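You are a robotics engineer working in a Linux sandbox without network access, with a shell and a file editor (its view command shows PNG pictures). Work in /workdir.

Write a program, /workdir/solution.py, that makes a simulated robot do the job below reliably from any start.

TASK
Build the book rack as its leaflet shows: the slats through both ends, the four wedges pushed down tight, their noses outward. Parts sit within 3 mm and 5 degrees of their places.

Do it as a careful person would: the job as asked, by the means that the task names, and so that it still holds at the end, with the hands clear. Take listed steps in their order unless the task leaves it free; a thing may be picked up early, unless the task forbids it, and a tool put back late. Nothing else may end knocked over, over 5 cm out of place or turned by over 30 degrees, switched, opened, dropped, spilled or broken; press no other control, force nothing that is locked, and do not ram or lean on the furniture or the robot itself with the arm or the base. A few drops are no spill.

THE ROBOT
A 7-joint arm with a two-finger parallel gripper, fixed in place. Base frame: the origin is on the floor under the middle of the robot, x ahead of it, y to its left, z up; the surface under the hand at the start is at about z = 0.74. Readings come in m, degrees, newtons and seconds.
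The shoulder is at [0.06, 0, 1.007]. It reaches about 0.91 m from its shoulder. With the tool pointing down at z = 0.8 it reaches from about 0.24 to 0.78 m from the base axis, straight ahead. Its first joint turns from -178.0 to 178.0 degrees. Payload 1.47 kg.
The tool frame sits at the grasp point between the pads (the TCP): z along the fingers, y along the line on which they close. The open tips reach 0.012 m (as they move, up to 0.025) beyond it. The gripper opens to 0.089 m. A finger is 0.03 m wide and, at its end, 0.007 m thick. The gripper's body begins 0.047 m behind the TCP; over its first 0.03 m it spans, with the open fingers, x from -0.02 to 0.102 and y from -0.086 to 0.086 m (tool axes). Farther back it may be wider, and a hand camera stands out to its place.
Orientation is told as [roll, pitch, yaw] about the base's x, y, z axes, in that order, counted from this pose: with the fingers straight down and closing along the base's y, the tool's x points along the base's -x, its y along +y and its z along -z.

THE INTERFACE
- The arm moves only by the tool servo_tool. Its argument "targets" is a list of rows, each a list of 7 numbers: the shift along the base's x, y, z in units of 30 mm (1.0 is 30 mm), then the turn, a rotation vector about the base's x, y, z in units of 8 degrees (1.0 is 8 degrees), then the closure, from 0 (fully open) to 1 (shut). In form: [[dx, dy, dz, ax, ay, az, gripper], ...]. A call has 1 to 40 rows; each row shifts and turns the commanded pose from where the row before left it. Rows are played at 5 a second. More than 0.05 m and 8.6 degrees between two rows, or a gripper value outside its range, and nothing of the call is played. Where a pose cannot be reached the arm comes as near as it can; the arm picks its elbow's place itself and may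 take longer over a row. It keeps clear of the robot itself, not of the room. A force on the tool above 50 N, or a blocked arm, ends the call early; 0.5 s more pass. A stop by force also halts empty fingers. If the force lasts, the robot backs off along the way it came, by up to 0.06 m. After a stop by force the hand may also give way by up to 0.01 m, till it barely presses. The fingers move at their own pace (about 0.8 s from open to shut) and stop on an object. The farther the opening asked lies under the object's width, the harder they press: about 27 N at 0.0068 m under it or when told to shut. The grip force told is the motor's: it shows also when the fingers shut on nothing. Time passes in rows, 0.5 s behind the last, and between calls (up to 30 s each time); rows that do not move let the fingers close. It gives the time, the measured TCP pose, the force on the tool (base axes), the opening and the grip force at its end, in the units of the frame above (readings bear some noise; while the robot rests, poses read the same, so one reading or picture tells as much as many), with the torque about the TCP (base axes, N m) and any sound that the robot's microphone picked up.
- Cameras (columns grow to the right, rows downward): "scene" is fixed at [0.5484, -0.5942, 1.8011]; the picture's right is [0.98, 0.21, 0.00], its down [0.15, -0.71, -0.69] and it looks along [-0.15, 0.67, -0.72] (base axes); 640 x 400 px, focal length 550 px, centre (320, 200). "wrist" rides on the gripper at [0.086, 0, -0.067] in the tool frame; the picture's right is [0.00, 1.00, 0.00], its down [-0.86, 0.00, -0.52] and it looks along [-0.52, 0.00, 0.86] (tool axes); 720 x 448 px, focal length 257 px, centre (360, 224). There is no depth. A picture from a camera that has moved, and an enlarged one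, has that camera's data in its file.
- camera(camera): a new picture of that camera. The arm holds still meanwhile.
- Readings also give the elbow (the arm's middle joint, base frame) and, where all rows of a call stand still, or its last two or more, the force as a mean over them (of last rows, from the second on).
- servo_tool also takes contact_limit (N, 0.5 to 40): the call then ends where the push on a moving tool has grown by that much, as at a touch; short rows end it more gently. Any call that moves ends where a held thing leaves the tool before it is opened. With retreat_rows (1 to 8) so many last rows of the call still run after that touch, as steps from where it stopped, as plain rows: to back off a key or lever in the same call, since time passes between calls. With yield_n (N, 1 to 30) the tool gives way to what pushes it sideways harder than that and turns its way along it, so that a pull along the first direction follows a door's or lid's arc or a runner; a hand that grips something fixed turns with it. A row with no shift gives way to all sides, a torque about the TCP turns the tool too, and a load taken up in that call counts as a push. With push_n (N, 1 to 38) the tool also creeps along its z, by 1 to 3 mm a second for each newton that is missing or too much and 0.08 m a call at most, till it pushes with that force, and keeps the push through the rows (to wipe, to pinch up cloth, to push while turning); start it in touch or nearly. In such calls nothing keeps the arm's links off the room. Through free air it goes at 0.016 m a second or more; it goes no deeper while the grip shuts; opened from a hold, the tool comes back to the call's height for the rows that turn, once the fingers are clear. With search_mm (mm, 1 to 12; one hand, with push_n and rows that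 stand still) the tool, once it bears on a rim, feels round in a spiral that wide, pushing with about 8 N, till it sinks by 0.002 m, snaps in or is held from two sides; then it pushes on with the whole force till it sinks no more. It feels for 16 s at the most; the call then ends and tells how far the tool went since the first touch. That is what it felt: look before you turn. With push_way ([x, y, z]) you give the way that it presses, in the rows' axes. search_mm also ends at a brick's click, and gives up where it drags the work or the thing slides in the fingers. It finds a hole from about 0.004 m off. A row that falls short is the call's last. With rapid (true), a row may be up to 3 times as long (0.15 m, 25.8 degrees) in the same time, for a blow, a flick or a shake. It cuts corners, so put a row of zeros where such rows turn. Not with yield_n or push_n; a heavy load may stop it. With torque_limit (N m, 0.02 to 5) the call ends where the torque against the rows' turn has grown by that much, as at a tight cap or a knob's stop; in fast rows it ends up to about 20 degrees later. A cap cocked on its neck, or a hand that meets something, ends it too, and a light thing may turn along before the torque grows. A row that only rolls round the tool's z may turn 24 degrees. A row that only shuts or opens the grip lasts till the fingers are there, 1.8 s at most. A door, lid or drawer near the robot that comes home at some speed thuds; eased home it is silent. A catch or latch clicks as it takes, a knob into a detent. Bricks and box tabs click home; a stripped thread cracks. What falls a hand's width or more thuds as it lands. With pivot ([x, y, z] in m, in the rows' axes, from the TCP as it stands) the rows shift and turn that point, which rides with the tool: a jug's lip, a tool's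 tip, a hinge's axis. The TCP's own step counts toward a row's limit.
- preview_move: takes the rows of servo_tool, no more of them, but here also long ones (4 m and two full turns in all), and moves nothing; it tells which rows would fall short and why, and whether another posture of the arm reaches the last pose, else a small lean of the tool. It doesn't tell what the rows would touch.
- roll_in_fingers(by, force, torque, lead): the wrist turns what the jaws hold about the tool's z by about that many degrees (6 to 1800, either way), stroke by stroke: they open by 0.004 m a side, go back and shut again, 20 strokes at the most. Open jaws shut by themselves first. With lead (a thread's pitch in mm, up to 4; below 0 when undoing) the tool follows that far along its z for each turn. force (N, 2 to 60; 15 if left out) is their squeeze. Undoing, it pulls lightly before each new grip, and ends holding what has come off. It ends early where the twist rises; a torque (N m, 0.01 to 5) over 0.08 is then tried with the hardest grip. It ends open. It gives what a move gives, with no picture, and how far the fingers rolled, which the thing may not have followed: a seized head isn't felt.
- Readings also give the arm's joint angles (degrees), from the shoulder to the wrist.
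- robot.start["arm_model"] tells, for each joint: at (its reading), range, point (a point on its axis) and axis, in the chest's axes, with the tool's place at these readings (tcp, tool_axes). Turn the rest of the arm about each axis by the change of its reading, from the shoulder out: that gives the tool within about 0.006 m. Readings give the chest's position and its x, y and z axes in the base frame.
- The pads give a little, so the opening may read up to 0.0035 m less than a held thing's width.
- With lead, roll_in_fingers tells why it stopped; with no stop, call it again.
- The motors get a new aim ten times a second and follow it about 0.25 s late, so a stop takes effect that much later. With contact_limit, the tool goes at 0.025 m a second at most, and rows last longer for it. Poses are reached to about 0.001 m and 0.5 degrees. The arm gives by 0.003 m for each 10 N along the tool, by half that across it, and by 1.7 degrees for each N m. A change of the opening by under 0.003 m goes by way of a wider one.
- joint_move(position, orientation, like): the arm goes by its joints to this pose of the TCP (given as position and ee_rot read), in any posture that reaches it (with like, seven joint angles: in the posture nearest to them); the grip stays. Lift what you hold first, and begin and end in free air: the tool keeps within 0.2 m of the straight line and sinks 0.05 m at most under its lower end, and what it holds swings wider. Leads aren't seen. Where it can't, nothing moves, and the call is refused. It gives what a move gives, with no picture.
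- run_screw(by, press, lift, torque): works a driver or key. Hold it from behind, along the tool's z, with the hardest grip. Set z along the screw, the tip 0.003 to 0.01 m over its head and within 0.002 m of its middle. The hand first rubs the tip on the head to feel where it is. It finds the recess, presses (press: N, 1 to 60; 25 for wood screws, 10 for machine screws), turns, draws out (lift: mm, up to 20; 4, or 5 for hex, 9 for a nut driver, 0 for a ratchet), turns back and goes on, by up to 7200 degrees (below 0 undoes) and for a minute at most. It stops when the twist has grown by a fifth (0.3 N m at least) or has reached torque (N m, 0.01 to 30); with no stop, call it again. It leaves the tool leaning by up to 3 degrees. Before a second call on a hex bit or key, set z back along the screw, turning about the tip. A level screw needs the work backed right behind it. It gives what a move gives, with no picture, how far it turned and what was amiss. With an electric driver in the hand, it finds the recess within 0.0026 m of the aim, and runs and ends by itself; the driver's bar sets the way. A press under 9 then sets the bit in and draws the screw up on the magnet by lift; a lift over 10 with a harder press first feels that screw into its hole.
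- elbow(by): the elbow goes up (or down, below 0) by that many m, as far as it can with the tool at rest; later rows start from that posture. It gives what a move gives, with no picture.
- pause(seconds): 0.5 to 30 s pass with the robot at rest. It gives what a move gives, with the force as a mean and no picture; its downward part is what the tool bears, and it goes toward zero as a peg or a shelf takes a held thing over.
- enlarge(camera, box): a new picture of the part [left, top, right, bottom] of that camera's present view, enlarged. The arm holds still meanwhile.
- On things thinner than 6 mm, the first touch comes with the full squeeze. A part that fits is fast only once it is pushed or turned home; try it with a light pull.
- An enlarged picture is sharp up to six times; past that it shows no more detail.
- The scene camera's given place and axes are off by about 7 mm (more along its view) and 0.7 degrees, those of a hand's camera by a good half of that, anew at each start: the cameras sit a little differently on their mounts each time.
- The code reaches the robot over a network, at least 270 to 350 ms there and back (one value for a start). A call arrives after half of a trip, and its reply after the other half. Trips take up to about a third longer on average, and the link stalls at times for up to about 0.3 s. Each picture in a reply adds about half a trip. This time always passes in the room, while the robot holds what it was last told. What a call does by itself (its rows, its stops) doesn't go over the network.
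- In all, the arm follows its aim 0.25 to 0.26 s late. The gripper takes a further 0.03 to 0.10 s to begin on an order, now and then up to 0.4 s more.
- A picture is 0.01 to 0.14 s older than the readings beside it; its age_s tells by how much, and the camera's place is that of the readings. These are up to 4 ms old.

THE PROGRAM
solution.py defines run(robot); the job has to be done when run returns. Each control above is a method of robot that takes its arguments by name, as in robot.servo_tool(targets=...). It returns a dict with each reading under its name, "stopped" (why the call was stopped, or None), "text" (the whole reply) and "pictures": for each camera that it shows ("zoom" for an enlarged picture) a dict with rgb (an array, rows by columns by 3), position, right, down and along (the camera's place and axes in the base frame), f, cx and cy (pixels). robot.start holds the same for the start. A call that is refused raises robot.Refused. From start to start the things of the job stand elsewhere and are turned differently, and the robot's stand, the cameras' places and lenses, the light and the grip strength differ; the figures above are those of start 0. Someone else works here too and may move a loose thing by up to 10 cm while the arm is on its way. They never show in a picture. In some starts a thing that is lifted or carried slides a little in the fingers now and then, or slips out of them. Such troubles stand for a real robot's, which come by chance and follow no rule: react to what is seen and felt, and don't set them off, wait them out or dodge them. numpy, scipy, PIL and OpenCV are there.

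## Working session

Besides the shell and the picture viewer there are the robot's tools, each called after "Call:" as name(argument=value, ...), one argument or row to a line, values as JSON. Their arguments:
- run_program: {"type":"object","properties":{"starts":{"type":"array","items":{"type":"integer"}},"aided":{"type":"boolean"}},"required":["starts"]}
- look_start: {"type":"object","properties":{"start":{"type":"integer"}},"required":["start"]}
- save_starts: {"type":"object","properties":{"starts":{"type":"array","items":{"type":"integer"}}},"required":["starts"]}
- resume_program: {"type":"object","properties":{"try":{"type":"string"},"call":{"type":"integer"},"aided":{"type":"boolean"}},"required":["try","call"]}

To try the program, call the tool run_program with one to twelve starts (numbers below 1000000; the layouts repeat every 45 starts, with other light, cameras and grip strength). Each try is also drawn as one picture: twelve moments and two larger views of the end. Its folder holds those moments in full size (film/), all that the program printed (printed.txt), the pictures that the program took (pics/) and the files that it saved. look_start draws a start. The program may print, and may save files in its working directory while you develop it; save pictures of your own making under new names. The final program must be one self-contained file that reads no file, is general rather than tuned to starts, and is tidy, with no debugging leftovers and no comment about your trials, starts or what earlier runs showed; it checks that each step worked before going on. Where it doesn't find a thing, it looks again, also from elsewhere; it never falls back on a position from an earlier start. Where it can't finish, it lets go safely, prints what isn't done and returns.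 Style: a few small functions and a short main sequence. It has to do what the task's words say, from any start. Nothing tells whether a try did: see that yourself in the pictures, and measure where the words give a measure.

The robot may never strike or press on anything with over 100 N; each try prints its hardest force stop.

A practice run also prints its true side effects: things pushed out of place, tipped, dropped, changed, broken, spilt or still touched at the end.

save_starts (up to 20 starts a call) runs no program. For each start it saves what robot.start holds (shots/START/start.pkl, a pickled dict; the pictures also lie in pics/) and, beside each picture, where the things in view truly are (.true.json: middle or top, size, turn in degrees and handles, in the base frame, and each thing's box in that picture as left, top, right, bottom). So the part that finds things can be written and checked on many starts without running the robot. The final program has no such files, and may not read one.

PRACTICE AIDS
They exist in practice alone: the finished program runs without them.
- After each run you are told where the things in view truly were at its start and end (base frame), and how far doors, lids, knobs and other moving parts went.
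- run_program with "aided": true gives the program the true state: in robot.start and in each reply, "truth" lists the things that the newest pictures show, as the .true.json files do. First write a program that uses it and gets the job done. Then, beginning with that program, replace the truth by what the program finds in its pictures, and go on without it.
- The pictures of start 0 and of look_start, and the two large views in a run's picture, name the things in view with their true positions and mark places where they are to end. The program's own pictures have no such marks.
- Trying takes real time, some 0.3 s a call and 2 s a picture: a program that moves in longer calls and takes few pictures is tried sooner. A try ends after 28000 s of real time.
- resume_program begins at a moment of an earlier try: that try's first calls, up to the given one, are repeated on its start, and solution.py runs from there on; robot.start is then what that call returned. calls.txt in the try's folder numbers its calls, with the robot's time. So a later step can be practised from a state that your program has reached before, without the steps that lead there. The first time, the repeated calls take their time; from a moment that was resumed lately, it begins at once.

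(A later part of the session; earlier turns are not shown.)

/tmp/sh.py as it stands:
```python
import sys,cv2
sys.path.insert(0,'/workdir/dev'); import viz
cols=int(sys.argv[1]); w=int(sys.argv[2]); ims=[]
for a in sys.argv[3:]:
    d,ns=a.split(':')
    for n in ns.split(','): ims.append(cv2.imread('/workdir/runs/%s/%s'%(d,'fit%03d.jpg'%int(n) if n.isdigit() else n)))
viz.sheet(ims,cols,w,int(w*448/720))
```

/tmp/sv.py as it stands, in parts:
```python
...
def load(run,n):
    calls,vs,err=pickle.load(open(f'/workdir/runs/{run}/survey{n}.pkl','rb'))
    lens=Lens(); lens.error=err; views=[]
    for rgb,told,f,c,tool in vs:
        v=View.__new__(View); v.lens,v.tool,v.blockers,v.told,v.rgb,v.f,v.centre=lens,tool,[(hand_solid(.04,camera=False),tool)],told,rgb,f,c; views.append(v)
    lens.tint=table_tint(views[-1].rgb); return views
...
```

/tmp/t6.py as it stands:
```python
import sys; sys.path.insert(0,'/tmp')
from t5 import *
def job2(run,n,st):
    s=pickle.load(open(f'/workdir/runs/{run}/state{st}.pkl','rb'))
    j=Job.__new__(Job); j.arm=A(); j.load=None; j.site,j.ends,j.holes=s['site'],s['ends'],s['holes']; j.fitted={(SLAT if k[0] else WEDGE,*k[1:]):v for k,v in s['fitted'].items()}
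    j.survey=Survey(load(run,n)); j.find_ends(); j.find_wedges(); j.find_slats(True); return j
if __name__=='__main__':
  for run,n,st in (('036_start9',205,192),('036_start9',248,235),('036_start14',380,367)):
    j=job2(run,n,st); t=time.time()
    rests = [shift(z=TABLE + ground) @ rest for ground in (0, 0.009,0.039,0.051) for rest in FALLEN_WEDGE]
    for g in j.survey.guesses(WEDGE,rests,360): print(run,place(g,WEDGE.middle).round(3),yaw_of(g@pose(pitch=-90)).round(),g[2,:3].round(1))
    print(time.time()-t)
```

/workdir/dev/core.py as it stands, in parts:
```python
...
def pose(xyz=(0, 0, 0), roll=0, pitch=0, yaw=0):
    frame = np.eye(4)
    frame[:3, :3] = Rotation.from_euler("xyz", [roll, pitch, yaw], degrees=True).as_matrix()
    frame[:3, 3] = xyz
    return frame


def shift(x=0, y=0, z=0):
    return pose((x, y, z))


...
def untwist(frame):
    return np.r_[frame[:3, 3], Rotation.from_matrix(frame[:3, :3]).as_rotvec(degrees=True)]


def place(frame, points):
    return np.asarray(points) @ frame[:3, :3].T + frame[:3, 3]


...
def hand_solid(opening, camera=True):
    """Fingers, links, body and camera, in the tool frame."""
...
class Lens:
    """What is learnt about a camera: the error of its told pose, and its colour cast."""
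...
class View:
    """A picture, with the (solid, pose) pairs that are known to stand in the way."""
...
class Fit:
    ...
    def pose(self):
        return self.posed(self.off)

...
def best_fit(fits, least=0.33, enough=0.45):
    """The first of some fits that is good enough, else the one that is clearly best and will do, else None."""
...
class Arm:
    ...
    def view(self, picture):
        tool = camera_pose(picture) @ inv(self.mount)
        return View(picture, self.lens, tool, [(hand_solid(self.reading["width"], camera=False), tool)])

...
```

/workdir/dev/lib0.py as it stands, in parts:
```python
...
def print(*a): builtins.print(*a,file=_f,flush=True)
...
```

View /workdir/runs/056_start149/film.png

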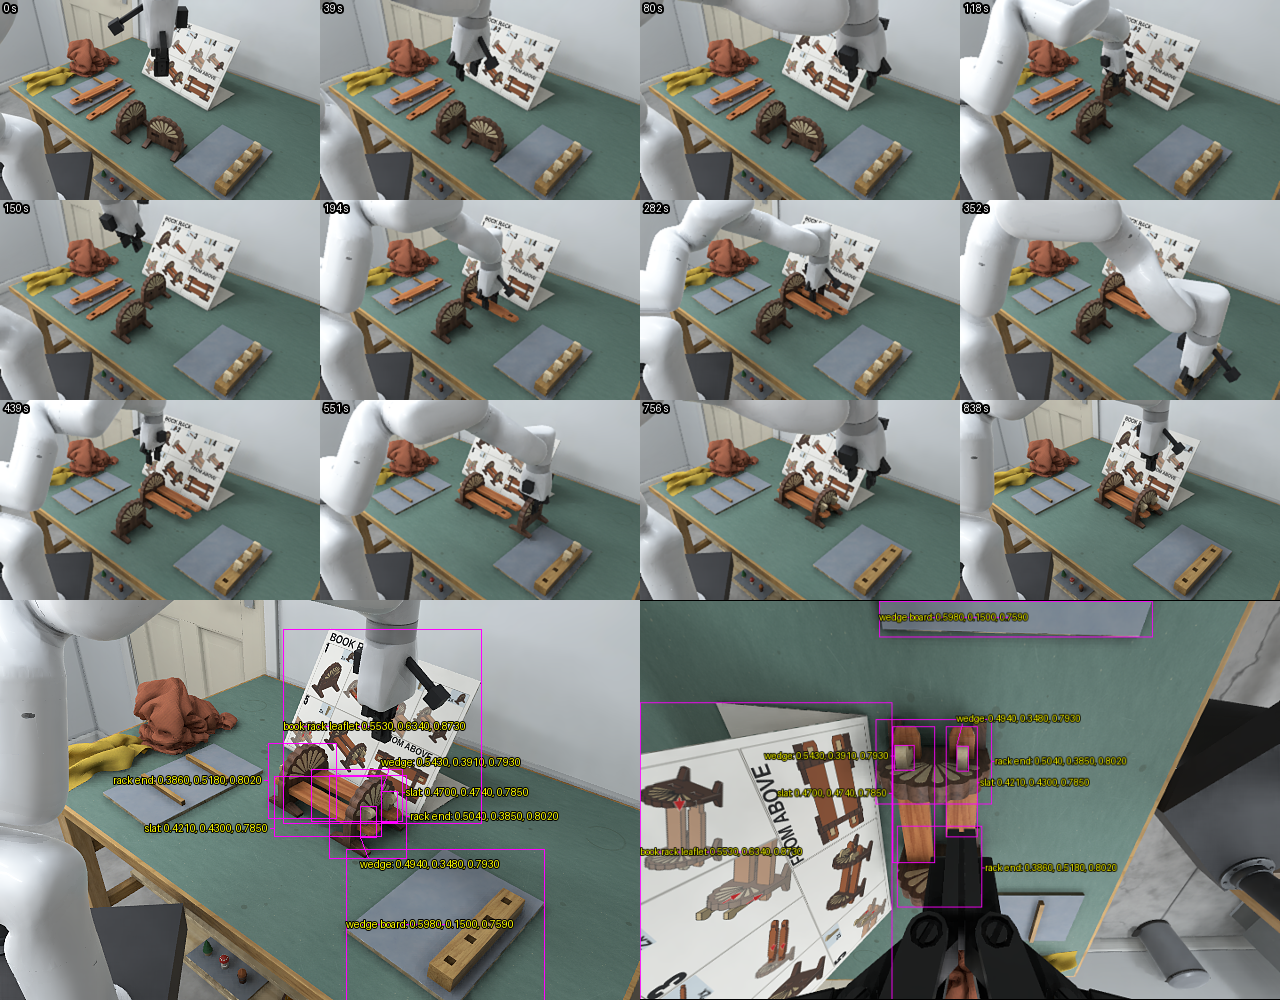

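```bash
cd /workdir/runs; awk '/> fit_second_end/{p=1} /> fit_wedge 1/{p=0} p' 056_start150/log.txt | cut -c1-175 | head -70; echo ------; awk '/> fit_wedge 1 1/{n++} n==1' 056_start185/log.txt | cut -c1-175 | head -75
```

```text
> fit_second_end c265
 > pick an end [489.1 105. 749.5 0. 0. -7.3] c265
   route z 1090..1090..917 goal [ 489.1 105. 907.5 -277.3 -0.  0. ] turn -142 bend 0
   fit 59 an end 0.66 off [ 0.1 0.2 0.4 0.1 -0.1 -0. ] pose [489.2 105.1 749.8 0.1 -0.1 -7.3]
   held: width 0.0181 grip 27.9 [ 0. -0. 83. 180. 0. -90.]
 > carry [358.8 536. 757.2 0. 0. -96.6] c272
   route z 877..877..840 goal [ 358.8 536. 840.2 -186.6 -0.  0. ] turn 91 bend 127
   c274 t558 servo 32 {} at [360.8 538.1 846.8] [-0.4, 0.1, 173.4] F [1.2, -0.7, 6.2] [2.62, -0.34, 6.4] w 0.0181  
   fit 60 an end 0.10 off [ 0. -1.8 0.2 -0.7 0.2 -0.2] pose [358.9 538.8 763.8 -0.5 0.5 -96.7]
   fit 61 an end 0.09 off [-0.1 4.1 -1.9 -0.3 -0. 0.1] pose [364.8 538.3 761.7 -0.1 0.2 -96.4]
   fit 62 an end 0.25 off [ 0.3 33.7 -5.8 16.1 -0. -0.2] pose [394.2 534.5 757.8 16.3 0.3 -96.7]
   fit 63 an end 0.13 off [-0. 17. -7.1 6.3 -0.1 0.1] pose [377.6 536.7 756.5 6.4 0.2 -96.5]
   fit 64 an end 0.20 off [ 0.2 19.3 -4.7 7.8 0. -0. ] pose [379.9 536.2 750.9 8. 0.3 -96.6]
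   fit 65 an end 0.20 off [ 0.2 19.3 3.1 7.8 -0. -0. ] pose [379.9 536.1 750.7 8. 0.3 -96.6]
   fit 66 an end 0.16 off [-0.1 16.9 5.9 5.9 -0. 0.1] pose [377.5 536.7 745.5 6. 0.2 -96.5]
   fit 67 an end 0.24 off [-3.9 -5.7 -0.1 -3.4 3.2 1.4] pose [355.5 543.1 763.5 -3.2 3.5 -95.3]
   fit 68 an end 0.24 off [-4.3 -6.1 6. -3.6 3.3 1.2] pose [355.2 543.5 761.6 -3.4 3.6 -95.5]
   fit 69 an end 0.17 off [-3.7 -0.7 0.6 1.5 2.4 1.6] pose [360.4 542.3 748.2 1.7 2.7 -95. ]
   fit 70 an end 0.17 off [-1.5 12.7 -1.8 5.1 0.8 1.5] pose [373.5 538.6 737.8 5.3 1. -95. ]
PRINT the second end: an end is not in the fingers as it was
> let_go an end is not in the fingers as it was c276
   c277 t561 servo 2 {'cont': 3} at [359.3 537.8 846.7] [-0.4, 0.0, 173.5] F [-1.2, 0.1, -0.3]  w 0.0181 stopped in row 1: TOUCH 
> look_around 1 c279
   survey end 0.58 end 0.04 end 0.69 holder 0.62 board 0.65 | t586
   ends [325.4 249.7 740.9 0. 0. 83.4] [392.2 533.2 741.9 0. 0. -96.5] slats wedges 2
> fit_second_end c292
 > pick an end [392.2 533.2 741.9 0. 0. -96.5] c292
   route z 1090..1090..917 goal [392.2 533.2 899.9 -6.5 -0. 0. ] turn 129 bend 0
   fit 71 an end 0.16 off [ 1.5 0.5 -0.1 -0.2 -1.5 1. ] pose [392.5 531.6 741.7 -0.2 -1.5 -95.4]
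PRINT the second end: an end is not where it was
> let_go an end is not where it was c296
> look_around 2 c298
   survey end 0.58 end 0.19 end 0.71 holder 0.63 board 0.66 | t630
   ends [325.4 250.1 741. 0. 0. 83.3] [337.7 539.9 741.8 0. 0. -96.5] slats wedges 2
> fit_second_end c311
 > pick an end [337.7 539.9 741.8 0. 0. -96.5] c311
   route z 1090..1090..917 goal [337.7 539.9 899.8 -6.5 0. 0. ] turn 128 bend 0
   fit 72 an end 0.70 off [-0.1 0.7 -0.1 0.2 -0.1 0.1] pose [338.4 539.9 741.7 0.2 -0.1 -96.5]
   held: width 0.0178 grip 27.8 [ 0. -0. 83. 180. 0. -90.]
 > carry [359.3 536.1 757. 0. 0. -96.7] c318
   route z 850..850..840 goal [359.3 536.1 840. -6.7 0. 0. ] turn -0 bend 0
   fit 73 an end 0.69 off [-0.3 -1.2 0.2 -0.1 -0.2 0. ] pose [359.7 535.4 756.2 0.3 -0.2 -96.6]
   fit 74 a slat 0.72 off [ 0.4 2.5 1.3 0. 0.8 -0.7] pose [369.1 334.9 785.3 0.1 -0.2 -96.2]
   fit 75 a slat 0.75 off [ 0.7 -1. 1. -0. 0.7 0.8] pose [303.3 342.3 784.8 -0.1 -1. -96.7]
   c327 t664 servo 4 {'cont': 3} at [354.3 487.8 824.2] [0.0, -0.3, -6.6] F [-0.5, 0.0, -2.2]  w 0.0178 stopped in row 4: TOUCH 
   fit 76 an end 0.70 off [0.1 0.5 0. 0. 0.1 0. ] pose [354. 488.1 741.4 0.3 -0.1 -96.6]
   route z 918..1002..1002 goal [ 347.1 336.3 1001.7 -192.1 15.  0. ] turn -185 bend 0
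   fit 77 an end 0.72 off [-4.1 -0.4 -0. -0. -0.3 0.1] pose [325.3 246. 740.9 -0. -0.3 83.3]
   fit 78 an end 0.72 off [ 1.4 -0.3 -0. -0. 0. 0.2] pose [345.4 422.6 740.9 -0. 0. -96.5]
> look_around 0 c336
   survey end 0.57 end 0.59 holder 0.62 board 0.64 | t706
   ends [325.2 245.5 741.1 0. 0. 83.3] [345.5 422.3 741.7 0. 0. -96.7] slats wedges 2
------
> fit_wedge 1 1 c379
   route z 1090..1090..918 goal [ 557.3 358.4 885.7 -214. -0.  0. ] turn -79 bend 0
   fit 86 an end 0.69 off [-0.5 0.7 -0.3 0. -0.1 0.1] pose [549.3 402.8 741.4 0. -0.1 146.1]
   fit 87 a wedge 0.26 off [ 0.3 0.7 -1.9 -0. 0. 0.2] pose [539.1 370.8 824.4 -0. 0.1 -33.7]
   fit 88 a wedge 0.20 off [-0.5 0.5 1.7 0. 0. 0.5] pose [538.3 371. 837.9 0. 0.1 -33.5]
   fit 89 a wedge 0.16 off [-0. 0.2 -0.4 0.3 0.1 0.1] pose [538.6 370.5 845.9 0.3 0.2 -33.8]
 > pick a wedge [758.6 170.6 814.9 0. -0.7 -50.2] c383
   route z 918..921..921 goal [ 771.3 151.2 873. -230.2 0.7 -6. ] turn -16 bend 98
   fit 90 a wedge 0.62 off [-1.2 -1. -0. 0. 0. -0.4] pose [757.1 170.8 814.8 0. -0.7 -50.6]
   held: width 0.0121 grip 25.3 [-23. 0. -2. 180. 0. -0.]
 > insert_wedge 1 1 c392
  > carry [563.5 353.6 896.4 -0. 0.1 -33.9] c392
   route z 858..894..894 goal [ 582.6 340.7 894.4 -213.9 -0.1 0. ] turn 17 bend 90
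   fit 91 a wedge 0.47 off [ 0.3 -0. -0.4 -0.3 -0.3 0. ] pose [563.8 353.6 895.6 -0.3 -0.4 -34. ]
   fit 92 a wedge 0.70 off [ 2.6 -0.1 -4.3 -0.2 2.3 0.1] pose [565.7 352.2 891.8 -0.2 2.2 -34. ]
   fit 93 an end 0.68 off [ 0.2 0.3 -0.1 -0. -0.1 0. ] pose [548.9 402.7 741.3 0. -0.2 146.1]
   fit 94 a slat 0.56 off [-0.2 0.1 -0.7 -0. -0.4 0.1] pose [456.6 425.1 785.9 -0. -0.2 -33.8]
   fit 95 a wedge 0.65 off [ 0.2 0. 0.2 -0. -0.1 -0. ] pose [541.3 369.4 861.2 -0. 0.3 -34. ]
   fit 96 a slat 0.69 off [-1.8 -0.2 -0.8 -0. -0.5 -0.1] pose [455. 425.9 785.2 -0. -0.7 -33.9]
  > feed [538.9 369.6 860.7 -0. 0.2 -33.9] c399
   c402 t800 servo 6 {'cont': 3} at [554.9 358.3 862.9] [-0.1, 1.9, 145.9] F [2.0, -0.6, -0.6]  w 0.0121 stopped in row 3: TOUCH 
   c403 t802 servo 6 {'push': 2} at [555.9 359. 862.3] [0.0, 1.8, 145.9] F [0.5, -1.8, 2.0]  w 0.0121  
   c404 t804 servo 6 {'cont': 3} at [556. 359.5 862.4] [-0.1, 1.9, 145.8] F [2.4, -1.1, 0.3]  w 0.0121 stopped in row 3: TOUCH 
   c405 t806 servo 7 {'push': 2} at [554.6 359.1 862.3] [-0.2, 1.8, 145.8] F [2.9, -1.2, 2.6]  w 0.0121  
   c406 t807 servo 6 {'cont': 3} at [554.5 358.9 862.3] [-0.1, 1.8, 145.9] F [0.8, -0.6, 0.9]  w 0.0121 stopped in row 3: TOUCH 
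   c407 t810 servo 8 {'push': 2} at [555.8 360.8 862.4] [-0.1, 1.9, 145.9] F [0.2, -0.9, 0.5]  w 0.0121  
   c408 t811 servo 6 {'cont': 3} at [555.8 360.9 862.4] [-0.1, 1.8, 145.9] F [2.1, 0.1, 1.0]  w 0.0121 stopped in row 3: TOUCH 
   c409 t815 servo 12 {'push': 2} at [552.6 357.4 862.3] [-0.1, 1.8, 145.9] F [-0.6, -0.2, 0.7]  w 0.0121  
   c410 t816 servo 6 {'cont': 3} at [552.6 357.3 862.2] [-0.1, 1.9, 145.9] F [-0.3, 0.0, 0.3]  w 0.0121 stopped in row 3: TOUCH 
   fit 97 a wedge 0.68 off [-0. -0. 0.4 0.1 -1. 0. ] pose [539.1 369.8 859.9 0.1 -1.1 -34. ]
   fit 98 a slat 0.30 off [ 0.6 0.6 0.2 -0. 0.2 0. ] pose [455.9 426.1 785.4 -0. -0.6 -33.8]
  > feed [538.9 369.6 860.7 -0. 0.2 -33.9] c412
   c421 t828 servo 6 {'cont': 3} at [555.4 358.5 861.8] [-0.4, 1.0, 146.3] F [-0.8, 0.6, -0.2]  w 0.0121 stopped in row 3: TOUCH 
   c422 t830 servo 5 {'push': 2} at [554. 357.3 861.7] [-0.6, 1.0, 146.3] F [1.6, -0.5, 2.3]  w 0.0121  
   c423 t832 servo 6 {'cont': 3} at [553.8 357.3 861.7] [-0.4, 1.0, 146.3] F [-0.5, 0.4, 0.0]  w 0.0121 stopped in row 3: TOUCH 
   c424 t834 servo 9 {'push': 2} at [555.6 361.4 861.9] [-0.4, 1.0, 146.3] F [0.1, -0.4, 2.1]  w 0.0121  
   c425 t836 servo 6 {'cont': 3} at [555.6 361.3 861.9] [-0.5, 1.0, 146.3] F [0.2, 0.5, 0.1]  w 0.0121 stopped in row 3: TOUCH 
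   c426 t840 servo 14 {'push': 2} at [552.5 356.7 861.8] [-0.4, 0.9, 146.3] F [-0.3, 0.0, 0.7]  w 0.0121  
   c427 t841 servo 6 {'cont': 3} at [552.8 357. 861.8] [-0.5, 1.0, 146.3] F [0.2, -0.4, 1.1]  w 0.0121 stopped in row 3: TOUCH 
   c428 t845 servo 14 {'push': 2} at [556.3 360.8 861.6] [-0.5, 1.0, 146.3] F [1.1, -0.6, 0.4]  w 0.0121  
   c429 t846 servo 5 {'cont': 3} at [556.6 361.1 861.6] [-0.5, 1.0, 146.3] F [0.8, -0.3, 0.0]  w 0.0121 stopped in row 3: TOUCH 
   fit 99 a wedge 0.68 off [-0.1 0. 0.4 0.1 -0.7 0. ] pose [538.4 370.3 860.3 -0. 0.4 -33.6]
   fit 100 a slat 0.26 off [-0.3 0.4 -0.1 -0. -0.1 0. ] pose [455. 426.5 785. -0. -0.8 -33.8]
  > feed [539.8 369.1 860.6 -0. 0.2 -33.9] c431
   c437 t855 servo 6 {'cont': 3} at [558.1 358.4 861.9] [0.0, 1.1, 146.3] F [0.5, 0.2, -0.5]  w 0.0121 stopped in row 3: TOUCH 
   c438 t858 servo 7 {'push': 2} at [556.7 356.3 861.8] [-0.2, 0.9, 146.3] F [0.8, 0.8, 3.0]  w 0.0121  
   c439 t859 servo 6 {'cont': 3} at [556.5 356. 861.8] [0.1, 1.0, 146.3] F [-0.5, -0.6, 1.2]  w 0.0121 stopped in row 3: TOUCH 
   c440 t862 servo 9 {'push': 2} at [558.4 359.6 862. ] [0.1, 1.0, 146.4] F [0.2, 0.5, 0.9]  w 0.0121  
   c441 t863 servo 6 {'cont': 3} at [559.2 359. 861.8] [0.0, 1.0, 146.3] F [-0.2, 0.1, 0.3]  w 0.0121 stopped in row 3: TOUCH 
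   c442 t867 servo 13 {'push': 2} at [556.8 353.6 861.7] [0.0, 1.0, 146.3] F [-0.3, 0.1, 1.4]  w 0.0121  
   c443 t868 servo 6 {'cont': 3} at [556.7 353.6 861.7] [0.0, 1.0, 146.3] F [-1.1, -0.6, 0.5]  w 0.0121 stopped in row 3: TOUCH 
   c444 t872 servo 17 {'push': 2} at [558.7 358.8 861.8] [0.1, 1.0, 146.4] F [-0.1, -1.5, 1.7]  w 0.0121  
   c445 t874 servo 6 {'cont': 3} at [558.7 359. 861.8] [0.1, 1.0, 146.3] F [-0.4, -0.1, 1.6]  w 0.0121 stopped in row 3: TOUCH 
PRINT the fourth wedge: the wedge does not go into its hole
> let_go the wedge does not go into its hole c446
 > stow [757.1 170.8 814.8 0. -0.7 -50.6] c446
  > carry [756.8 171.1 847.8 0. -0.7 -50.6] c446
   route z 948..948..863 goal [ 769.7 155.5 850.5 -230.7 2.3 -0.1] turn -17 bend 127
   fit 101 a wedge 0.46 off [-0.1 -0.1 -0.1 -0. 0.5 0. ] pose [747.6 168.2 859.8 0. -0.6 -50.6]
   fit 102 a wedge 0.46 off [-0.2 -0.1 -0.2 -0. 0.4 0. ] pose [747.6 168.3 859.7 0. -0.6 -50.6]
   fit 103 a wedge 0.54 off [-6.7 0.2 -4.7 0.1 -2.9 -0. ] pose [743.7 173.4 855. 0.1 -3.9 -50.7]
  > feed [756.8 171.1 847.8 0. -0.7 -50.6] c450
   c451 t887 servo 1 {} at [762.5 147. 854.1] [-0.2, -0.4, 129.2] F [0.1, 0.0, -0.3]  w 0.0121  
   c452 t889 servo 4 {'cont': 3} at [760.3 147.2 849. ] [-0.1, -0.5, 129.2] F [0.1, 0.8, 1.1]  w 0.0121 stopped in row 2: TOUCH 
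> look_around 1 c454
   survey end 0.50 end 0.49 holder 0.60 board 0.60 | t917
   ends [398.3 506.6 741. 0. 0. -35.7] [542.9 403.6 741.4 0. 0. 144.5] slats wedges 0
```

```bash
cd /workdir; rm -f /tmp/m.png; python3 /tmp/sh.py 3 620 056_start185:92,94,95,96,97,100; awk '/> fit_wedge 1 1/{n++} n==2' runs/056_start185/log.txt | cut -c1-175 | grep -A22 "> insert_wedge"
```

```text
 > insert_wedge 1 1 c543
  > carry [555.2 353.4 896.2 -0. 0.1 -35.5] c543
   route z 858..894..894 goal [ 574. 340. 894.2 -215.5 -0.1 0. ] turn 104 bend 57
   fit 111 a wedge 0.80 off [ 0.6 0.1 -0.3 0.2 -0.1 0. ] pose [557.1 353. 895.8 0.3 -0.1 -35.7]
   fit 112 an end 0.69 off [ 0.1 -0. -0.1 -0. -0.1 -0.1] pose [542.4 403. 741.1 0. -0.1 144.5]
   fit 113 a slat 0.62 off [-0.2 0.3 -0.3 -0. -0.2 -0.2] pose [450.9 428.2 786. -0. -0.1 -35.7]
   fit 114 a wedge 0.78 off [ 0.2 -0. 0.2 0. 0.1 0. ] pose [532.2 370.1 859.8 0.3 -0. -35.7]
   fit 115 a slat 0.73 off [ 0.2 0.3 0.1 0. 0.1 -0. ] pose [451.2 428.3 786.1 -0. -0. -35.7]
  > feed [532.4 369.9 860.2 -0. 0.1 -35.5] c550
   c551 t1121 servo 6 {'cont': 3} at [550.2 356. 853.8] [0.0, 0.0, 144.3] F [-0.4, -0.1, -0.1]  w 0.0122 stopped in row 4: TOUCH 
   c552 t1123 servo 6 {'push': 2} at [551.5 358. 848.4] [0.2, -0.4, 144.4] F [0.1, -0.9, 0.2]  w 0.0122  
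   c553 t1124 servo 2 {'cont': 3} at [551.5 358.2 843.7] [0.2, -0.5, 144.3] F [1.1, -0.5, 0.5]  w 0.0122  
   c554 t1127 servo 6 {'cont': 4} at [550.6 359.5 831. ] [0.2, -0.5, 144.3] F [-0.3, 0.0, -0.2]  w 0.0122  
 > press [532.6 372.4 833. 0. 0.5 -35.7] [530.7 370.8 825.9 -0. 0.1 -35.5] c556
   c559 t1136 servo 14 {'push': 1} at [551. 359.2 853.2] [0.1, 0.0, 144.3] F [0.3, -0.3, 0.1] [-0.13, -0.12, 0.21] w 0.0001  
   c560 t1140 servo 14 {'push': 1} at [550.9 359.3 850.7] [0.0, 0.0, 144.3] F [-0.7, -0.3, 1.1] [-0.11, -0.04, 0.72] w 0.0001  
> look_around 0 c561
   survey end 0.49 end 0.49 holder 0.61 board 0.61 | t1164
   ends [398.2 506.7 741.2 0. 0. -35.2] [543.6 405. 741.8 0. 0. 144.9] slats wedges 0
> tighten c574
 > fit_wedge 0 -1 c574
   route z 1090..1090..918 goal [353.1 498.2 885.3 -35.2 -0. -0. ] turn 100 bend 0
   fit 116 an end 0.68 off [-0.4 -0.3 -0.1 0. -0.1 0.1] pose [397.8 506.7 741.2 0. -0.1 -35.2]
```

View /tmp/m.png

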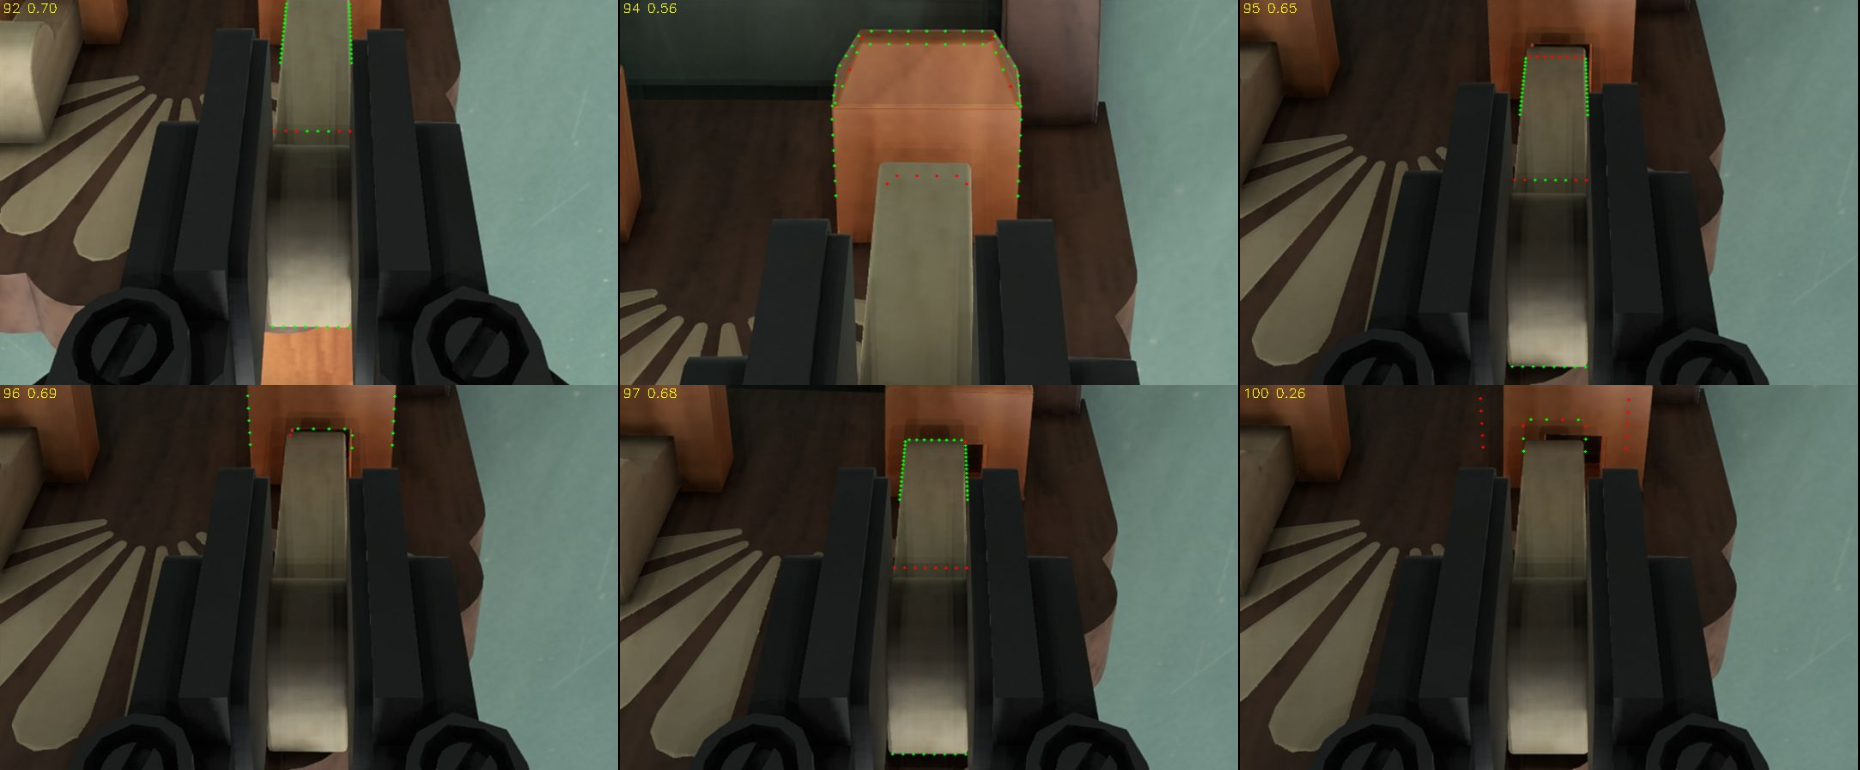

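```bash
cd /workdir; rm -f /tmp/m.png; for r in 049_start135 049_start136; do grep -B62 "does not go into its hole" runs/$r/log.txt | head -63 | grep "fit \|> " | cut -c1-130; echo; done; python3 /tmp/sh.py 3 620 056_start185:91,111,114
```

```text
 > insert_wedge 0 1 c434
  > carry [389.2 170.2 897.2 -0. 0.2 -78.6] c434
> let_go it slipped out of the fingers c436
> look_around 2 c438
> fit_wedge 0 1 c451
   fit 68 an end 0.65 off [ 0.2 1. -0.2 0. -0.2 0.3] pose [413.7 215.5 742.4 0. -0.2 101.4]
   fit 69 a wedge 0.27 off [ 0.1 -0.2 0.1 -0.4 -0. -0.4] pose [383. 199.8 827.2 -0.4 0.2 -79. ]
   fit 70 a wedge 0.21 off [-0. -0.2 0.6 0.1 -0. 0.1] pose [383. 199.8 837.8 0.1 0.2 -78.5]
   fit 71 a wedge 0.16 off [-0.1 -0.3 0.3 0.1 -0. -0. ] pose [383. 199.8 847.5 0.1 0.2 -78.6]
 > pick a wedge [568.6 2.1 816. 0. 0. 129.1] c455
   fit 72 a wedge 0.68 off [ 0.5 1.2 -0.2 -0.4 0. 0.1] pose [567.3 1.7 815.7 -0.4 0. 129.2]
 > insert_wedge 0 1 c462
  > carry [389.3 170.2 897.3 -0. 0.2 -78.6] c462
   fit 73 a wedge 0.55 off [ 0.7 -0.1 -1. -0.1 -0.9 0.1] pose [389.7 170. 895.6 -0. -0.8 -78.2]
   fit 74 an end 0.61 off [-0.3 0.3 -0.1 0. -0.2 0.4] pose [413.5 215.2 742.3 0. -0.4 101.8]
   fit 75 a slat 0.53 off [-2. 0.2 -0.7 -0. -0.4 -0.1] pose [362.9 297.3 787.2 -0.1 -0.1 -78.4]
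   fit 76 a wedge 0.61 off [ 0.4 0.1 1.6 0.1 -1.3 -0. ] pose [384.3 197.9 863. 0.2 -1. -78.3]
   fit 77 a slat 0.69 off [ 0.5 0.2 0.1 -0. 0. -0. ] pose [363.1 296.9 787.2 -0.1 -0. -78.4]
  > feed [383.5 197.9 861.4 -0. 0.4 -78.2] c470
   fit 78 a wedge 0.65 off [ 0.9 0.1 0.6 0.1 -0.9 0. ] pose [384.4 196.7 859.7 0.1 0.5 -78.3]
   fit 79 a slat 0.73 off [ 0.6 2. 0.3 -0. 0.2 0.2] pose [365.2 296.6 787.5 -0.1 0.1 -78.2]
  > feed [385.8 198.1 861.3 -0. 0.4 -78.2] c483
   fit 80 a wedge 0.65 off [ 1. 0.1 0.7 0.1 -1.3 -0. ] pose [385.5 197.8 860.7 0.1 -0.3 -78.2]
   fit 81 a slat 0.72 off [-0.1 -0.9 -0.1 0. -0.1 -0.1] pose [364.3 296.6 787.4 -0.1 0. -78.3]
  > feed [384.9 196.9 861.4 -0. 0.4 -78.2] c497

   fit 91 the wedges' holder 0.58 off [ 0.5 0.4 0.2 -0.1 0.1 -0. ] pose [574.6 189.6 779.8 -0.1 -0.3 -56. ]
  > pick a wedge [312.5 370.3 766.3 0. 75. 142.9] c543
  > stow [502.9 148.3 814.8 0. 0. -56. ] c551
   > carry [502.9 148.3 847.8 0. 0. -56. ] c551
   fit 92 a wedge 0.79 off [-0.6 0.3 1.2 0.1 0.1 -0. ] pose [502.9 148.9 861.2 0.2 -0.1 -56.4]
   > feed [502.9 148.3 847.8 0. 0. -56. ] c555
 > pick a wedge [502.3 149.2 814.8 0. 0. -56. ] c564
   fit 93 a wedge 0.61 off [-4. 0.7 0.1 0.1 0. 0.1] pose [500.8 152.8 814.9 0.1 0. -55.9]
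 > insert_wedge 1 -1 c573
  > carry [304.5 543.5 896.4 0. 0.1 134.6] c573
   fit 94 a wedge 0.43 off [ 0.4 -0.4 -0.8 -0.2 -0.4 0.1] pose [304.3 543.6 896.5 -0.2 -0.1 134.7]
   fit 95 a wedge 0.78 off [ 3.9 -0.2 1.4 0. -1.1 0. ] pose [301.7 545.9 898.7 -0. -0.9 134.7]
   fit 96 an end 0.74 off [ 0.2 -0.1 0. 0. 0. 0. ] pose [355.6 538.4 741.5 -0. -0.1 -45.4]
   fit 97 a slat 0.64 off [-0.3 -0.1 -0.4 0. -0.2 -0. ] pose [394.9 451.8 786.1 0. -0.2 134.6]
   fit 98 a wedge 0.62 off [-0. -0.1 0. 0.1 -0.5 0. ] pose [324.4 523.2 860.5 -0.4 -0.2 134.7]
   fit 99 a slat 0.82 off [-1.1 0.1 -0.4 0. -0.3 0. ] pose [395.6 450.9 785.7 0. -0.5 134.6]
  > feed [325.1 522.6 860.6 0. 0.1 134.6] c581
   fit 100 a wedge 0.68 off [ 0.3 -0. -2.7 0. -0.6 -0. ] pose [325.8 522.4 857.5 -0.2 -0.4 134.7]
   fit 101 a slat 0.82 off [-2.2 -0.5 -0.8 0. -0.6 0. ] pose [397.5 449.7 784.8 0. -1. 134.6]
  > feed [325.9 522.3 860.9 0. 0.1 134.6] c601
   fit 102 a wedge 0.70 off [ 0.2 -0. -2.7 0.1 -0.7 0. ] pose [325.3 522. 860.8 0.2 0.1 134.2]
   fit 103 a slat 0.77 off [-0.4 0. -0.2 0. -0.2 0. ] pose [397.7 449.4 784.6 0. -1.2 134.7]
  > feed [325.1 522.9 860.9 0. 0.1 134.6] c614
```

View /tmp/m.png

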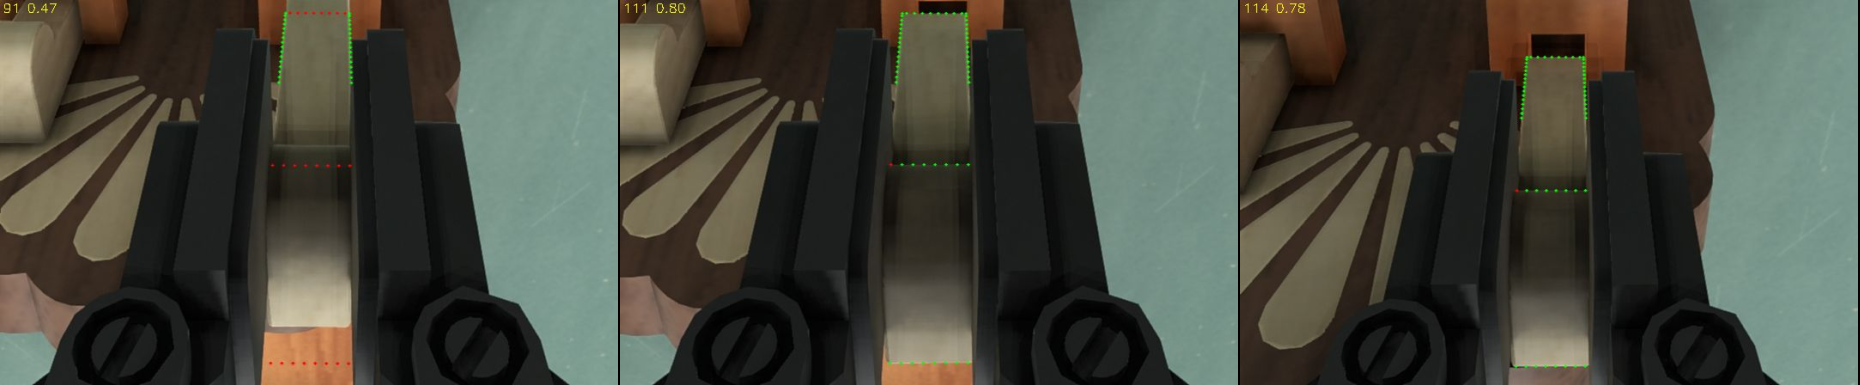

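```bash
cd /workdir; cat > /tmp/t16.py <<'EOF'
import sys; sys.path.insert(0,'/tmp')
from t8 import *
from multiprocessing import Pool
SC=np.array([1e3,1e3,1e3,1,1,1])
def held(run,n):
    jpg,told,f,c,tool,err,tint,guess=pickle.load(open(f'/workdir/runs/{run}/held{n:03d}.pkl','rb'))
    lens=Lens(tint); lens.error=err
    v=View.__new__(View); v.lens,v.tool,v.blockers,v.told,v.rgb,v.f,v.centre=lens,tool,[(hand_solid(.012,camera=False),tool)],told,cv2.imdecode(jpg,1),f,c
    return v,guess
def fitted(view,guess,sunk,slide,turn,pitch=0):
    about=view.tool@shift(z=.015)
    return Fit(HELD_WEDGE,shift(z=-sunk)@about@pose(pitch=pitch)@inv(about)@guess,[view],[slide,.4,1.5*slide,turn,slide,turn],about)
def show(f,g):
    tip=(place(inv(g)@f.pose,WEDGE_TIP)-WEDGE_TIP)*1e3
    return '%.2f(%.1f %.1f p%.1f)'%(f.score,tip[0],tip[2],untwist(inv(g)@f.pose)[4])
def f(a):
    v,g=held(*a)
    fs=[fitted(v,g,0,s,.4) for s in (1,3,8)]+[fitted(v,g,s,4,.4) for s in (0,.008)]
    b=max(fs,key=lambda f:f.score); re_=[fitted(v,b.pose,0,s,.4) for s in (2,)]
    return '%s %d '%a+' '.join(show(x,g) for x in fs)+' | '+' '.join(show(x,g) for x in re_)
if __name__=='__main__':
    cs=[('056_start185',n) for n in (91,95,97,99,101,111,114)]+[('049_start135',n) for n in (73,76,78,80)]+[('049_start136',n) for n in (94,98,100,102)]
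    for r in Pool(2).imap(f,cs): print(r)
EOF
OMP_NUM_THREADS=1 python3 /tmp/t16.py; cd runs; for d in 056_*; do awk -v d=$d '/> insert_wedge/{p=1} /> feed/{p=0} p&&/a wedge/&&/fit/{printf "%s ",$5} END{print d}' $d/log.txt; done
```

```text
056_start185 91 0.46(0.7 -0.1 p-0.4) 0.68(0.1 -4.4 p2.3) 0.72(1.2 -7.5 p-3.8) 0.72(1.2 -7.5 p-3.8) 0.72(1.0 -7.6 p-3.7) | 0.72(1.2 -7.6 p-3.8)
056_start185 95 0.64(0.2 0.2 p-0.0) 0.70(2.2 -0.9 p-3.8) 0.78(0.9 -3.1 p-5.8) 0.68(3.6 1.2 p-2.1) 0.72(1.7 -1.8 p-4.6) | 0.78(0.9 -3.1 p-5.8)
056_start185 97 0.69(0.9 0.4 p-1.0) 0.71(-0.2 -1.5 p-2.6) 0.78(-0.9 -2.6 p-3.5) 0.74(-0.5 -1.9 p-2.9) 0.75(-0.5 -2.0 p-3.0) | 0.78(-0.9 -2.7 p-3.6)
056_start185 99 0.69(0.6 0.3 p-0.8) 0.73(-0.7 -1.8 p-2.5) 0.78(-1.1 -2.6 p-3.4) 0.75(-0.7 -2.0 p-2.8) 0.79(-1.0 -2.6 p-3.4) | 0.78(-1.0 -2.7 p-3.4)
056_start185 101 0.45(-0.6 -0.1 p0.5) 0.45(-0.5 0.2 p0.7) 0.50(-3.5 -4.4 p-3.0) 0.51(-2.6 -3.1 p-2.0) 0.51(-2.6 -3.1 p-2.0) | 0.52(-2.7 -3.3 p-2.0)
056_start185 111 0.79(0.7 -0.3 p-0.1) 0.79(0.8 -0.2 p0.0) 0.79(0.8 -0.2 p-0.1) 0.79(0.8 -0.2 p-0.0) 0.79(0.7 -0.3 p-0.1) | 0.79(0.7 -0.3 p-0.1)
056_start185 114 0.77(0.1 0.1 p0.1) 0.77(0.1 0.2 p0.1) 0.76(0.1 0.1 p0.1) 0.77(0.1 0.2 p0.1) 0.77(0.1 0.1 p0.1) | 0.77(0.1 0.2 p0.1)
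049_start135 73 0.50(0.5 -1.1 p-0.1) 0.79(5.5 -1.2 p-6.0) 0.74(4.4 0.8 p-0.8) 0.79(5.6 -1.2 p-6.1) 0.79(5.5 -1.2 p-6.1) | 0.79(5.8 -1.1 p-6.2)
049_start135 76 0.65(2.1 0.7 p-0.9) 0.84(4.1 -0.2 p-5.1) 0.69(6.2 2.9 p-1.3) 0.84(4.1 -0.2 p-5.2) 0.84(4.0 -0.2 p-5.2) | 0.84(4.1 -0.2 p-5.2)
049_start135 78 0.67(2.1 0.7 p-1.1) 0.82(4.1 -0.1 p-5.1) 0.74(4.5 0.6 p-4.1) 0.82(4.1 -0.1 p-5.1) 0.82(4.1 -0.1 p-5.1) | 0.82(4.1 -0.1 p-5.1)
049_start135 80 0.68(2.6 0.8 p-1.4) 0.83(4.1 -0.2 p-5.1) 0.68(6.2 3.0 p-1.2) 0.84(4.0 -0.2 p-5.1) 0.84(4.0 -0.2 p-5.1) | 0.84(4.0 -0.2 p-5.2)
049_start136 94 0.42(0.7 -0.7 p-0.3) 0.74(5.5 0.8 p-2.9) 0.76(5.5 1.6 p-1.3) 0.81(6.5 -0.5 p-6.5) 0.56(1.9 -1.9 p-3.8) | 0.81(6.7 -0.4 p-6.6)
049_start136 98 0.63(0.5 0.0 p-0.5) 0.70(3.6 0.7 p-2.6) 0.82(2.2 -1.5 p-5.3) 0.84(2.0 -1.7 p-5.7) 0.84(2.0 -1.7 p-5.7) | 0.84(2.0 -1.7 p-5.7)
049_start136 100 0.69(0.9 -2.7 p-0.6) 0.71(3.4 0.6 p-2.7) 0.84(1.9 -1.7 p-5.6) 0.84(1.9 -1.7 p-5.6) 0.84(1.9 -1.7 p-5.6) | 0.84(1.9 -1.7 p-5.6)
049_start136 102 0.69(0.9 -2.7 p-0.6) 0.73(3.0 -0.0 p-3.6) 0.82(2.0 -1.6 p-5.7) 0.76(2.4 -0.9 p-4.7) 0.82(2.0 -1.6 p-5.7) | 0.83(2.0 -1.7 p-5.7)
0.76 0.75 0.77 0.79 0.80 0.80 0.82 0.80 056_start147
0.66 0.74 0.72 0.73 0.79 0.77 0.78 0.77 056_start148
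0.83 0.86 0.83 0.84 0.87 0.88 0.87 0.87 056_start149
0.82 0.85 0.84 0.83 0.81 0.82 0.83 0.84 056_start150
0.75 0.79 0.77 0.79 0.78 0.83 0.81 0.81 056_start151
0.69 0.71 0.71 0.70 0.76 0.72 0.75 0.75 056_start152
0.79 0.79 0.80 0.79 0.78 0.79 0.80 0.82 056_start153
0.69 0.73 0.76 0.80 0.82 0.82 0.80 0.83 056_start154
0.85 0.86 0.86 0.87 0.85 0.89 0.85 0.87 056_start180
0.81 0.86 0.81 0.84 0.88 0.89 0.89 0.90 056_start182
0.44 0.44 0.44 0.42 0.42 0.33 0.26 0.43 0.42 0.34 0.26 0.72 0.66 0.72 0.79 0.79 0.47 0.70 0.65 0.80 0.78 056_start185
0.75 0.83 0.80 0.83 0.86 0.86 0.87 0.86 056_start187
```

```bash
cd /workdir; cat > /tmp/t17.py <<'EOF'
import sys; sys.path.insert(0,'/tmp')
from t16 import *
H=[(0,1,0),(0,3,0),(0,8,0),(0,3,6),(0,3,-6),(.006,3,6),(.006,3,-6),(.012,3,6),(.012,3,-6)]
def g(a):
    v,gs=held(*a); t=time.time()
    fs=[fitted(v,gs,s,sl,.4,p) for s,sl,p in H]; t=time.time()-t
    b=best_fit(fs,enough=1) or fs[0]
    return a,fs.index(b),'%s %d '%a+' '.join(show(x,gs) for x in (fs[0],b))+' | '+' '.join('%.2f'%x.score for x in fs),t
if __name__=='__main__':
    cs=[]
    for d in sorted(glob.glob('/workdir/runs/056_*')+glob.glob('/workdir/runs/049_*')):
        prev=-9
        for n in sorted(int(re.findall(r'(\d+)\.pkl',f)[0]) for f in glob.glob(d+'/held*.pkl')):
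            if n!=prev+1: cs.append((d.split('/')[-1],n))
            prev=n
    R=Pool(2).map(g,cs); print(len(R),np.mean([r[3] for r in R]),np.bincount([r[1] for r in R]))
    for r in R:
        if r[1] or float(r[2].split()[2][:4])<.62: print(r[1],r[2])
EOF
OMP_NUM_THREADS=1 python3 /tmp/t17.py
```

```text
223 0.8128127934152235 [182  24  10   4   3]
4 049_start102 53 0.47(-0.3 -0.2 p0.1) 0.50(-0.8 0.6 p-2.3) | 0.47 0.47 0.47 0.47 0.50 0.44 0.51 0.33 0.45
1 049_start102 55 0.65(1.6 2.0 p-1.0) 0.69(2.5 2.9 p-0.2) | 0.65 0.69 0.69 0.64 0.68 0.61 0.69 0.29 0.37
1 049_start102 58 0.68(0.4 0.4 p0.0) 0.74(1.2 1.5 p1.2) | 0.68 0.74 0.74 0.68 0.74 0.60 0.74 0.52 0.45
1 049_start102 72 0.60(1.7 0.2 p-1.4) 0.71(3.5 2.6 p-0.7) | 0.60 0.71 0.71 0.66 0.71 0.59 0.42 0.30 0.41
1 049_start102 75 0.69(1.5 1.6 p-0.7) 0.74(2.5 3.1 p0.8) | 0.69 0.74 0.74 0.70 0.74 0.58 0.74 0.51 0.44
3 049_start103 96 0.67(-0.1 0.4 p-0.0) 0.70(0.0 0.6 p-0.1) | 0.67 0.66 0.66 0.70 0.64 0.52 0.64 0.33 0.54
4 049_start107 50 0.54(1.8 -0.5 p-1.0) 0.57(1.4 -0.0 p-2.5) | 0.54 0.55 0.55 0.50 0.57 0.39 0.56 0.28 0.47
1 049_start107 69 0.71(1.1 -3.2 p-1.0) 0.76(0.4 -4.1 p-1.9) | 0.71 0.76 0.76 0.75 0.60 0.76 0.60 0.76 0.60
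1 049_start107 72 0.77(-0.0 -0.1 p-0.3) 0.81(-0.5 -0.7 p-0.9) | 0.77 0.81 0.81 0.81 0.77 0.81 0.81 0.53 0.64
0 049_start109 138 0.54(-0.3 0.6 p0.2) 0.54(-0.3 0.6 p0.2) | 0.54 0.54 0.54 0.54 0.53 0.23 0.48 0.25 0.47
1 049_start109 140 0.61(2.2 1.7 p-1.6) 0.64(3.2 2.9 p-0.5) | 0.61 0.64 0.64 0.57 0.64 0.56 0.64 0.35 0.40
2 049_start109 143 0.60(0.7 0.5 p-0.2) 0.63(1.6 1.7 p1.1) | 0.60 0.62 0.63 0.59 0.64 0.55 0.64 0.54 0.41
1 049_start109 155 0.54(0.5 1.2 p-0.2) 0.64(1.2 0.2 p-0.3) | 0.54 0.64 0.64 0.64 0.58 0.54 0.57 0.44 0.32
1 049_start109 157 0.42(0.2 1.4 p-0.3) 0.63(5.4 2.0 p-5.0) | 0.42 0.63 0.64 0.64 0.38 0.64 0.37 0.39 0.46
1 049_start135 51 0.62(2.6 0.9 p-0.9) 0.80(4.3 -0.2 p-5.2) | 0.62 0.80 0.80 0.80 0.49 0.81 0.47 0.53 0.35
1 049_start135 54 0.70(1.8 0.4 p-1.2) 0.85(2.7 -0.5 p-4.2) | 0.70 0.85 0.85 0.85 0.70 0.85 0.60 0.85 0.64
1 049_start135 73 0.50(0.5 -1.1 p-0.1) 0.79(5.5 -1.2 p-6.0) | 0.50 0.79 0.74 0.79 0.55 0.79 0.46 0.56 0.46
1 049_start135 76 0.65(2.1 0.7 p-0.9) 0.84(4.1 -0.2 p-5.1) | 0.65 0.84 0.69 0.84 0.61 0.84 0.61 0.84 0.65
1 049_start135 78 0.67(2.1 0.7 p-1.1) 0.82(4.1 -0.1 p-5.1) | 0.67 0.82 0.74 0.82 0.68 0.82 0.61 0.59 0.63
1 049_start135 80 0.68(2.6 0.8 p-1.4) 0.83(4.1 -0.2 p-5.1) | 0.68 0.83 0.68 0.83 0.75 0.83 0.60 0.59 0.57
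3 049_start135 82 0.51(1.3 -1.4 p-0.6) 0.69(2.6 -5.1 p-5.5) | 0.51 0.64 0.64 0.69 0.53 0.69 0.53 0.69 0.46
1 049_start135 88 0.60(1.6 0.3 p-0.5) 0.77(3.6 -0.5 p-4.5) | 0.60 0.77 0.59 0.77 0.46 0.77 0.46 0.50 0.52
1 049_start135 91 0.64(1.4 0.4 p-0.8) 0.82(2.5 -0.7 p-4.1) | 0.64 0.82 0.71 0.82 0.63 0.82 0.57 0.82 0.64
1 049_start135 112 0.71(2.2 -0.5 p-2.1) 0.79(1.5 -1.7 p-3.6) | 0.71 0.79 0.66 0.79 0.70 0.79 0.54 0.52 0.57
3 049_start136 51 0.66(0.4 1.1 p0.1) 0.70(1.8 1.3 p-4.0) | 0.66 0.67 0.66 0.70 0.66 0.70 0.54 0.50 0.31
3 049_start136 94 0.42(0.7 -0.7 p-0.3) 0.80(6.6 -0.4 p-6.5) | 0.42 0.74 0.76 0.80 0.49 0.81 0.46 0.56 0.40
2 049_start136 98 0.63(0.5 0.0 p-0.5) 0.82(2.2 -1.5 p-5.3) | 0.63 0.70 0.82 0.84 0.69 0.84 0.68 0.68 0.66
2 049_start136 100 0.69(0.9 -2.7 p-0.6) 0.84(1.9 -1.7 p-5.6) | 0.69 0.71 0.84 0.84 0.70 0.84 0.69 0.70 0.69
2 049_start136 102 0.69(0.9 -2.7 p-0.6) 0.82(2.0 -1.6 p-5.7) | 0.69 0.73 0.82 0.83 0.59 0.82 0.69 0.71 0.67
2 049_start136 104 0.47(-0.2 -0.3 p-0.1) 0.68(-0.0 -0.5 p-5.6) | 0.47 0.48 0.68 0.67 0.48 0.35 0.48 0.36 0.47
1 049_start136 114 0.57(2.6 -0.3 p-1.1) 0.79(3.8 -0.8 p-3.2) | 0.57 0.79 0.65 0.79 0.66 0.79 0.66 0.65 0.43
1 049_start136 117 0.72(1.2 0.1 p-1.0) 0.82(1.9 -0.3 p-2.7) | 0.72 0.82 0.82 0.82 0.82 0.82 0.83 0.60 0.68
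1 049_start137 70 0.66(1.7 1.2 p-2.0) 0.77(3.1 1.4 p-3.1) | 0.66 0.77 0.77 0.77 0.66 0.77 0.62 0.45 0.61
4 049_start141 69 0.41(-1.1 1.3 p0.6) 0.50(-9.9 -0.0 p11.0) | 0.41 0.44 0.44 0.36 0.50 0.36 0.39 0.44 0.49
1 049_start141 87 0.57(1.8 -1.2 p-0.6) 0.75(3.6 -0.1 p-3.5) | 0.57 0.75 0.73 0.72 0.58 0.73 0.39 0.63 0.51
1 049_start141 90 0.71(0.7 -0.2 p-0.5) 0.84(2.1 1.5 p-2.8) | 0.71 0.84 0.84 0.84 0.75 0.84 0.67 0.77 0.66
1 056_start154 42 0.70(-1.2 -0.4 p0.9) 0.74(-2.1 -1.6 p-0.2) | 0.70 0.74 0.75 0.50 0.70 0.70 0.70 0.42 0.63
0 056_start185 43 0.45(-0.3 0.8 p-0.2) 0.45(-0.3 0.8 p-0.2) | 0.45 0.44 0.44 0.39 0.44 0.40 0.42 0.22 0.29
2 056_start185 91 0.46(0.7 -0.1 p-0.4) 0.72(1.2 -7.5 p-3.8) | 0.46 0.68 0.72 0.71 0.59 0.72 0.59 0.72 0.59
2 056_start185 95 0.64(0.2 0.2 p-0.0) 0.78(0.9 -3.1 p-5.8) | 0.64 0.70 0.78 0.72 0.63 0.78 0.67 0.38 0.60
2 056_start185 97 0.69(0.9 0.4 p-1.0) 0.78(-0.9 -2.6 p-3.5) | 0.69 0.71 0.78 0.78 0.63 0.78 0.64 0.09 0.59
2 056_start185 99 0.69(0.6 0.3 p-0.8) 0.78(-1.1 -2.6 p-3.4) | 0.69 0.73 0.78 0.78 0.63 0.78 0.65 0.11 0.58
2 056_start185 101 0.45(-0.6 -0.1 p0.5) 0.50(-3.5 -4.4 p-3.0) | 0.45 0.45 0.50 0.42 0.47 0.39 0.46 0.11 0.38
0 056_start185 109 0.57(-0.9 0.4 p0.4) 0.57(-0.9 0.4 p0.4) | 0.57 0.55 0.53 0.51 0.57 0.30 0.56 0.21 0.14
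```

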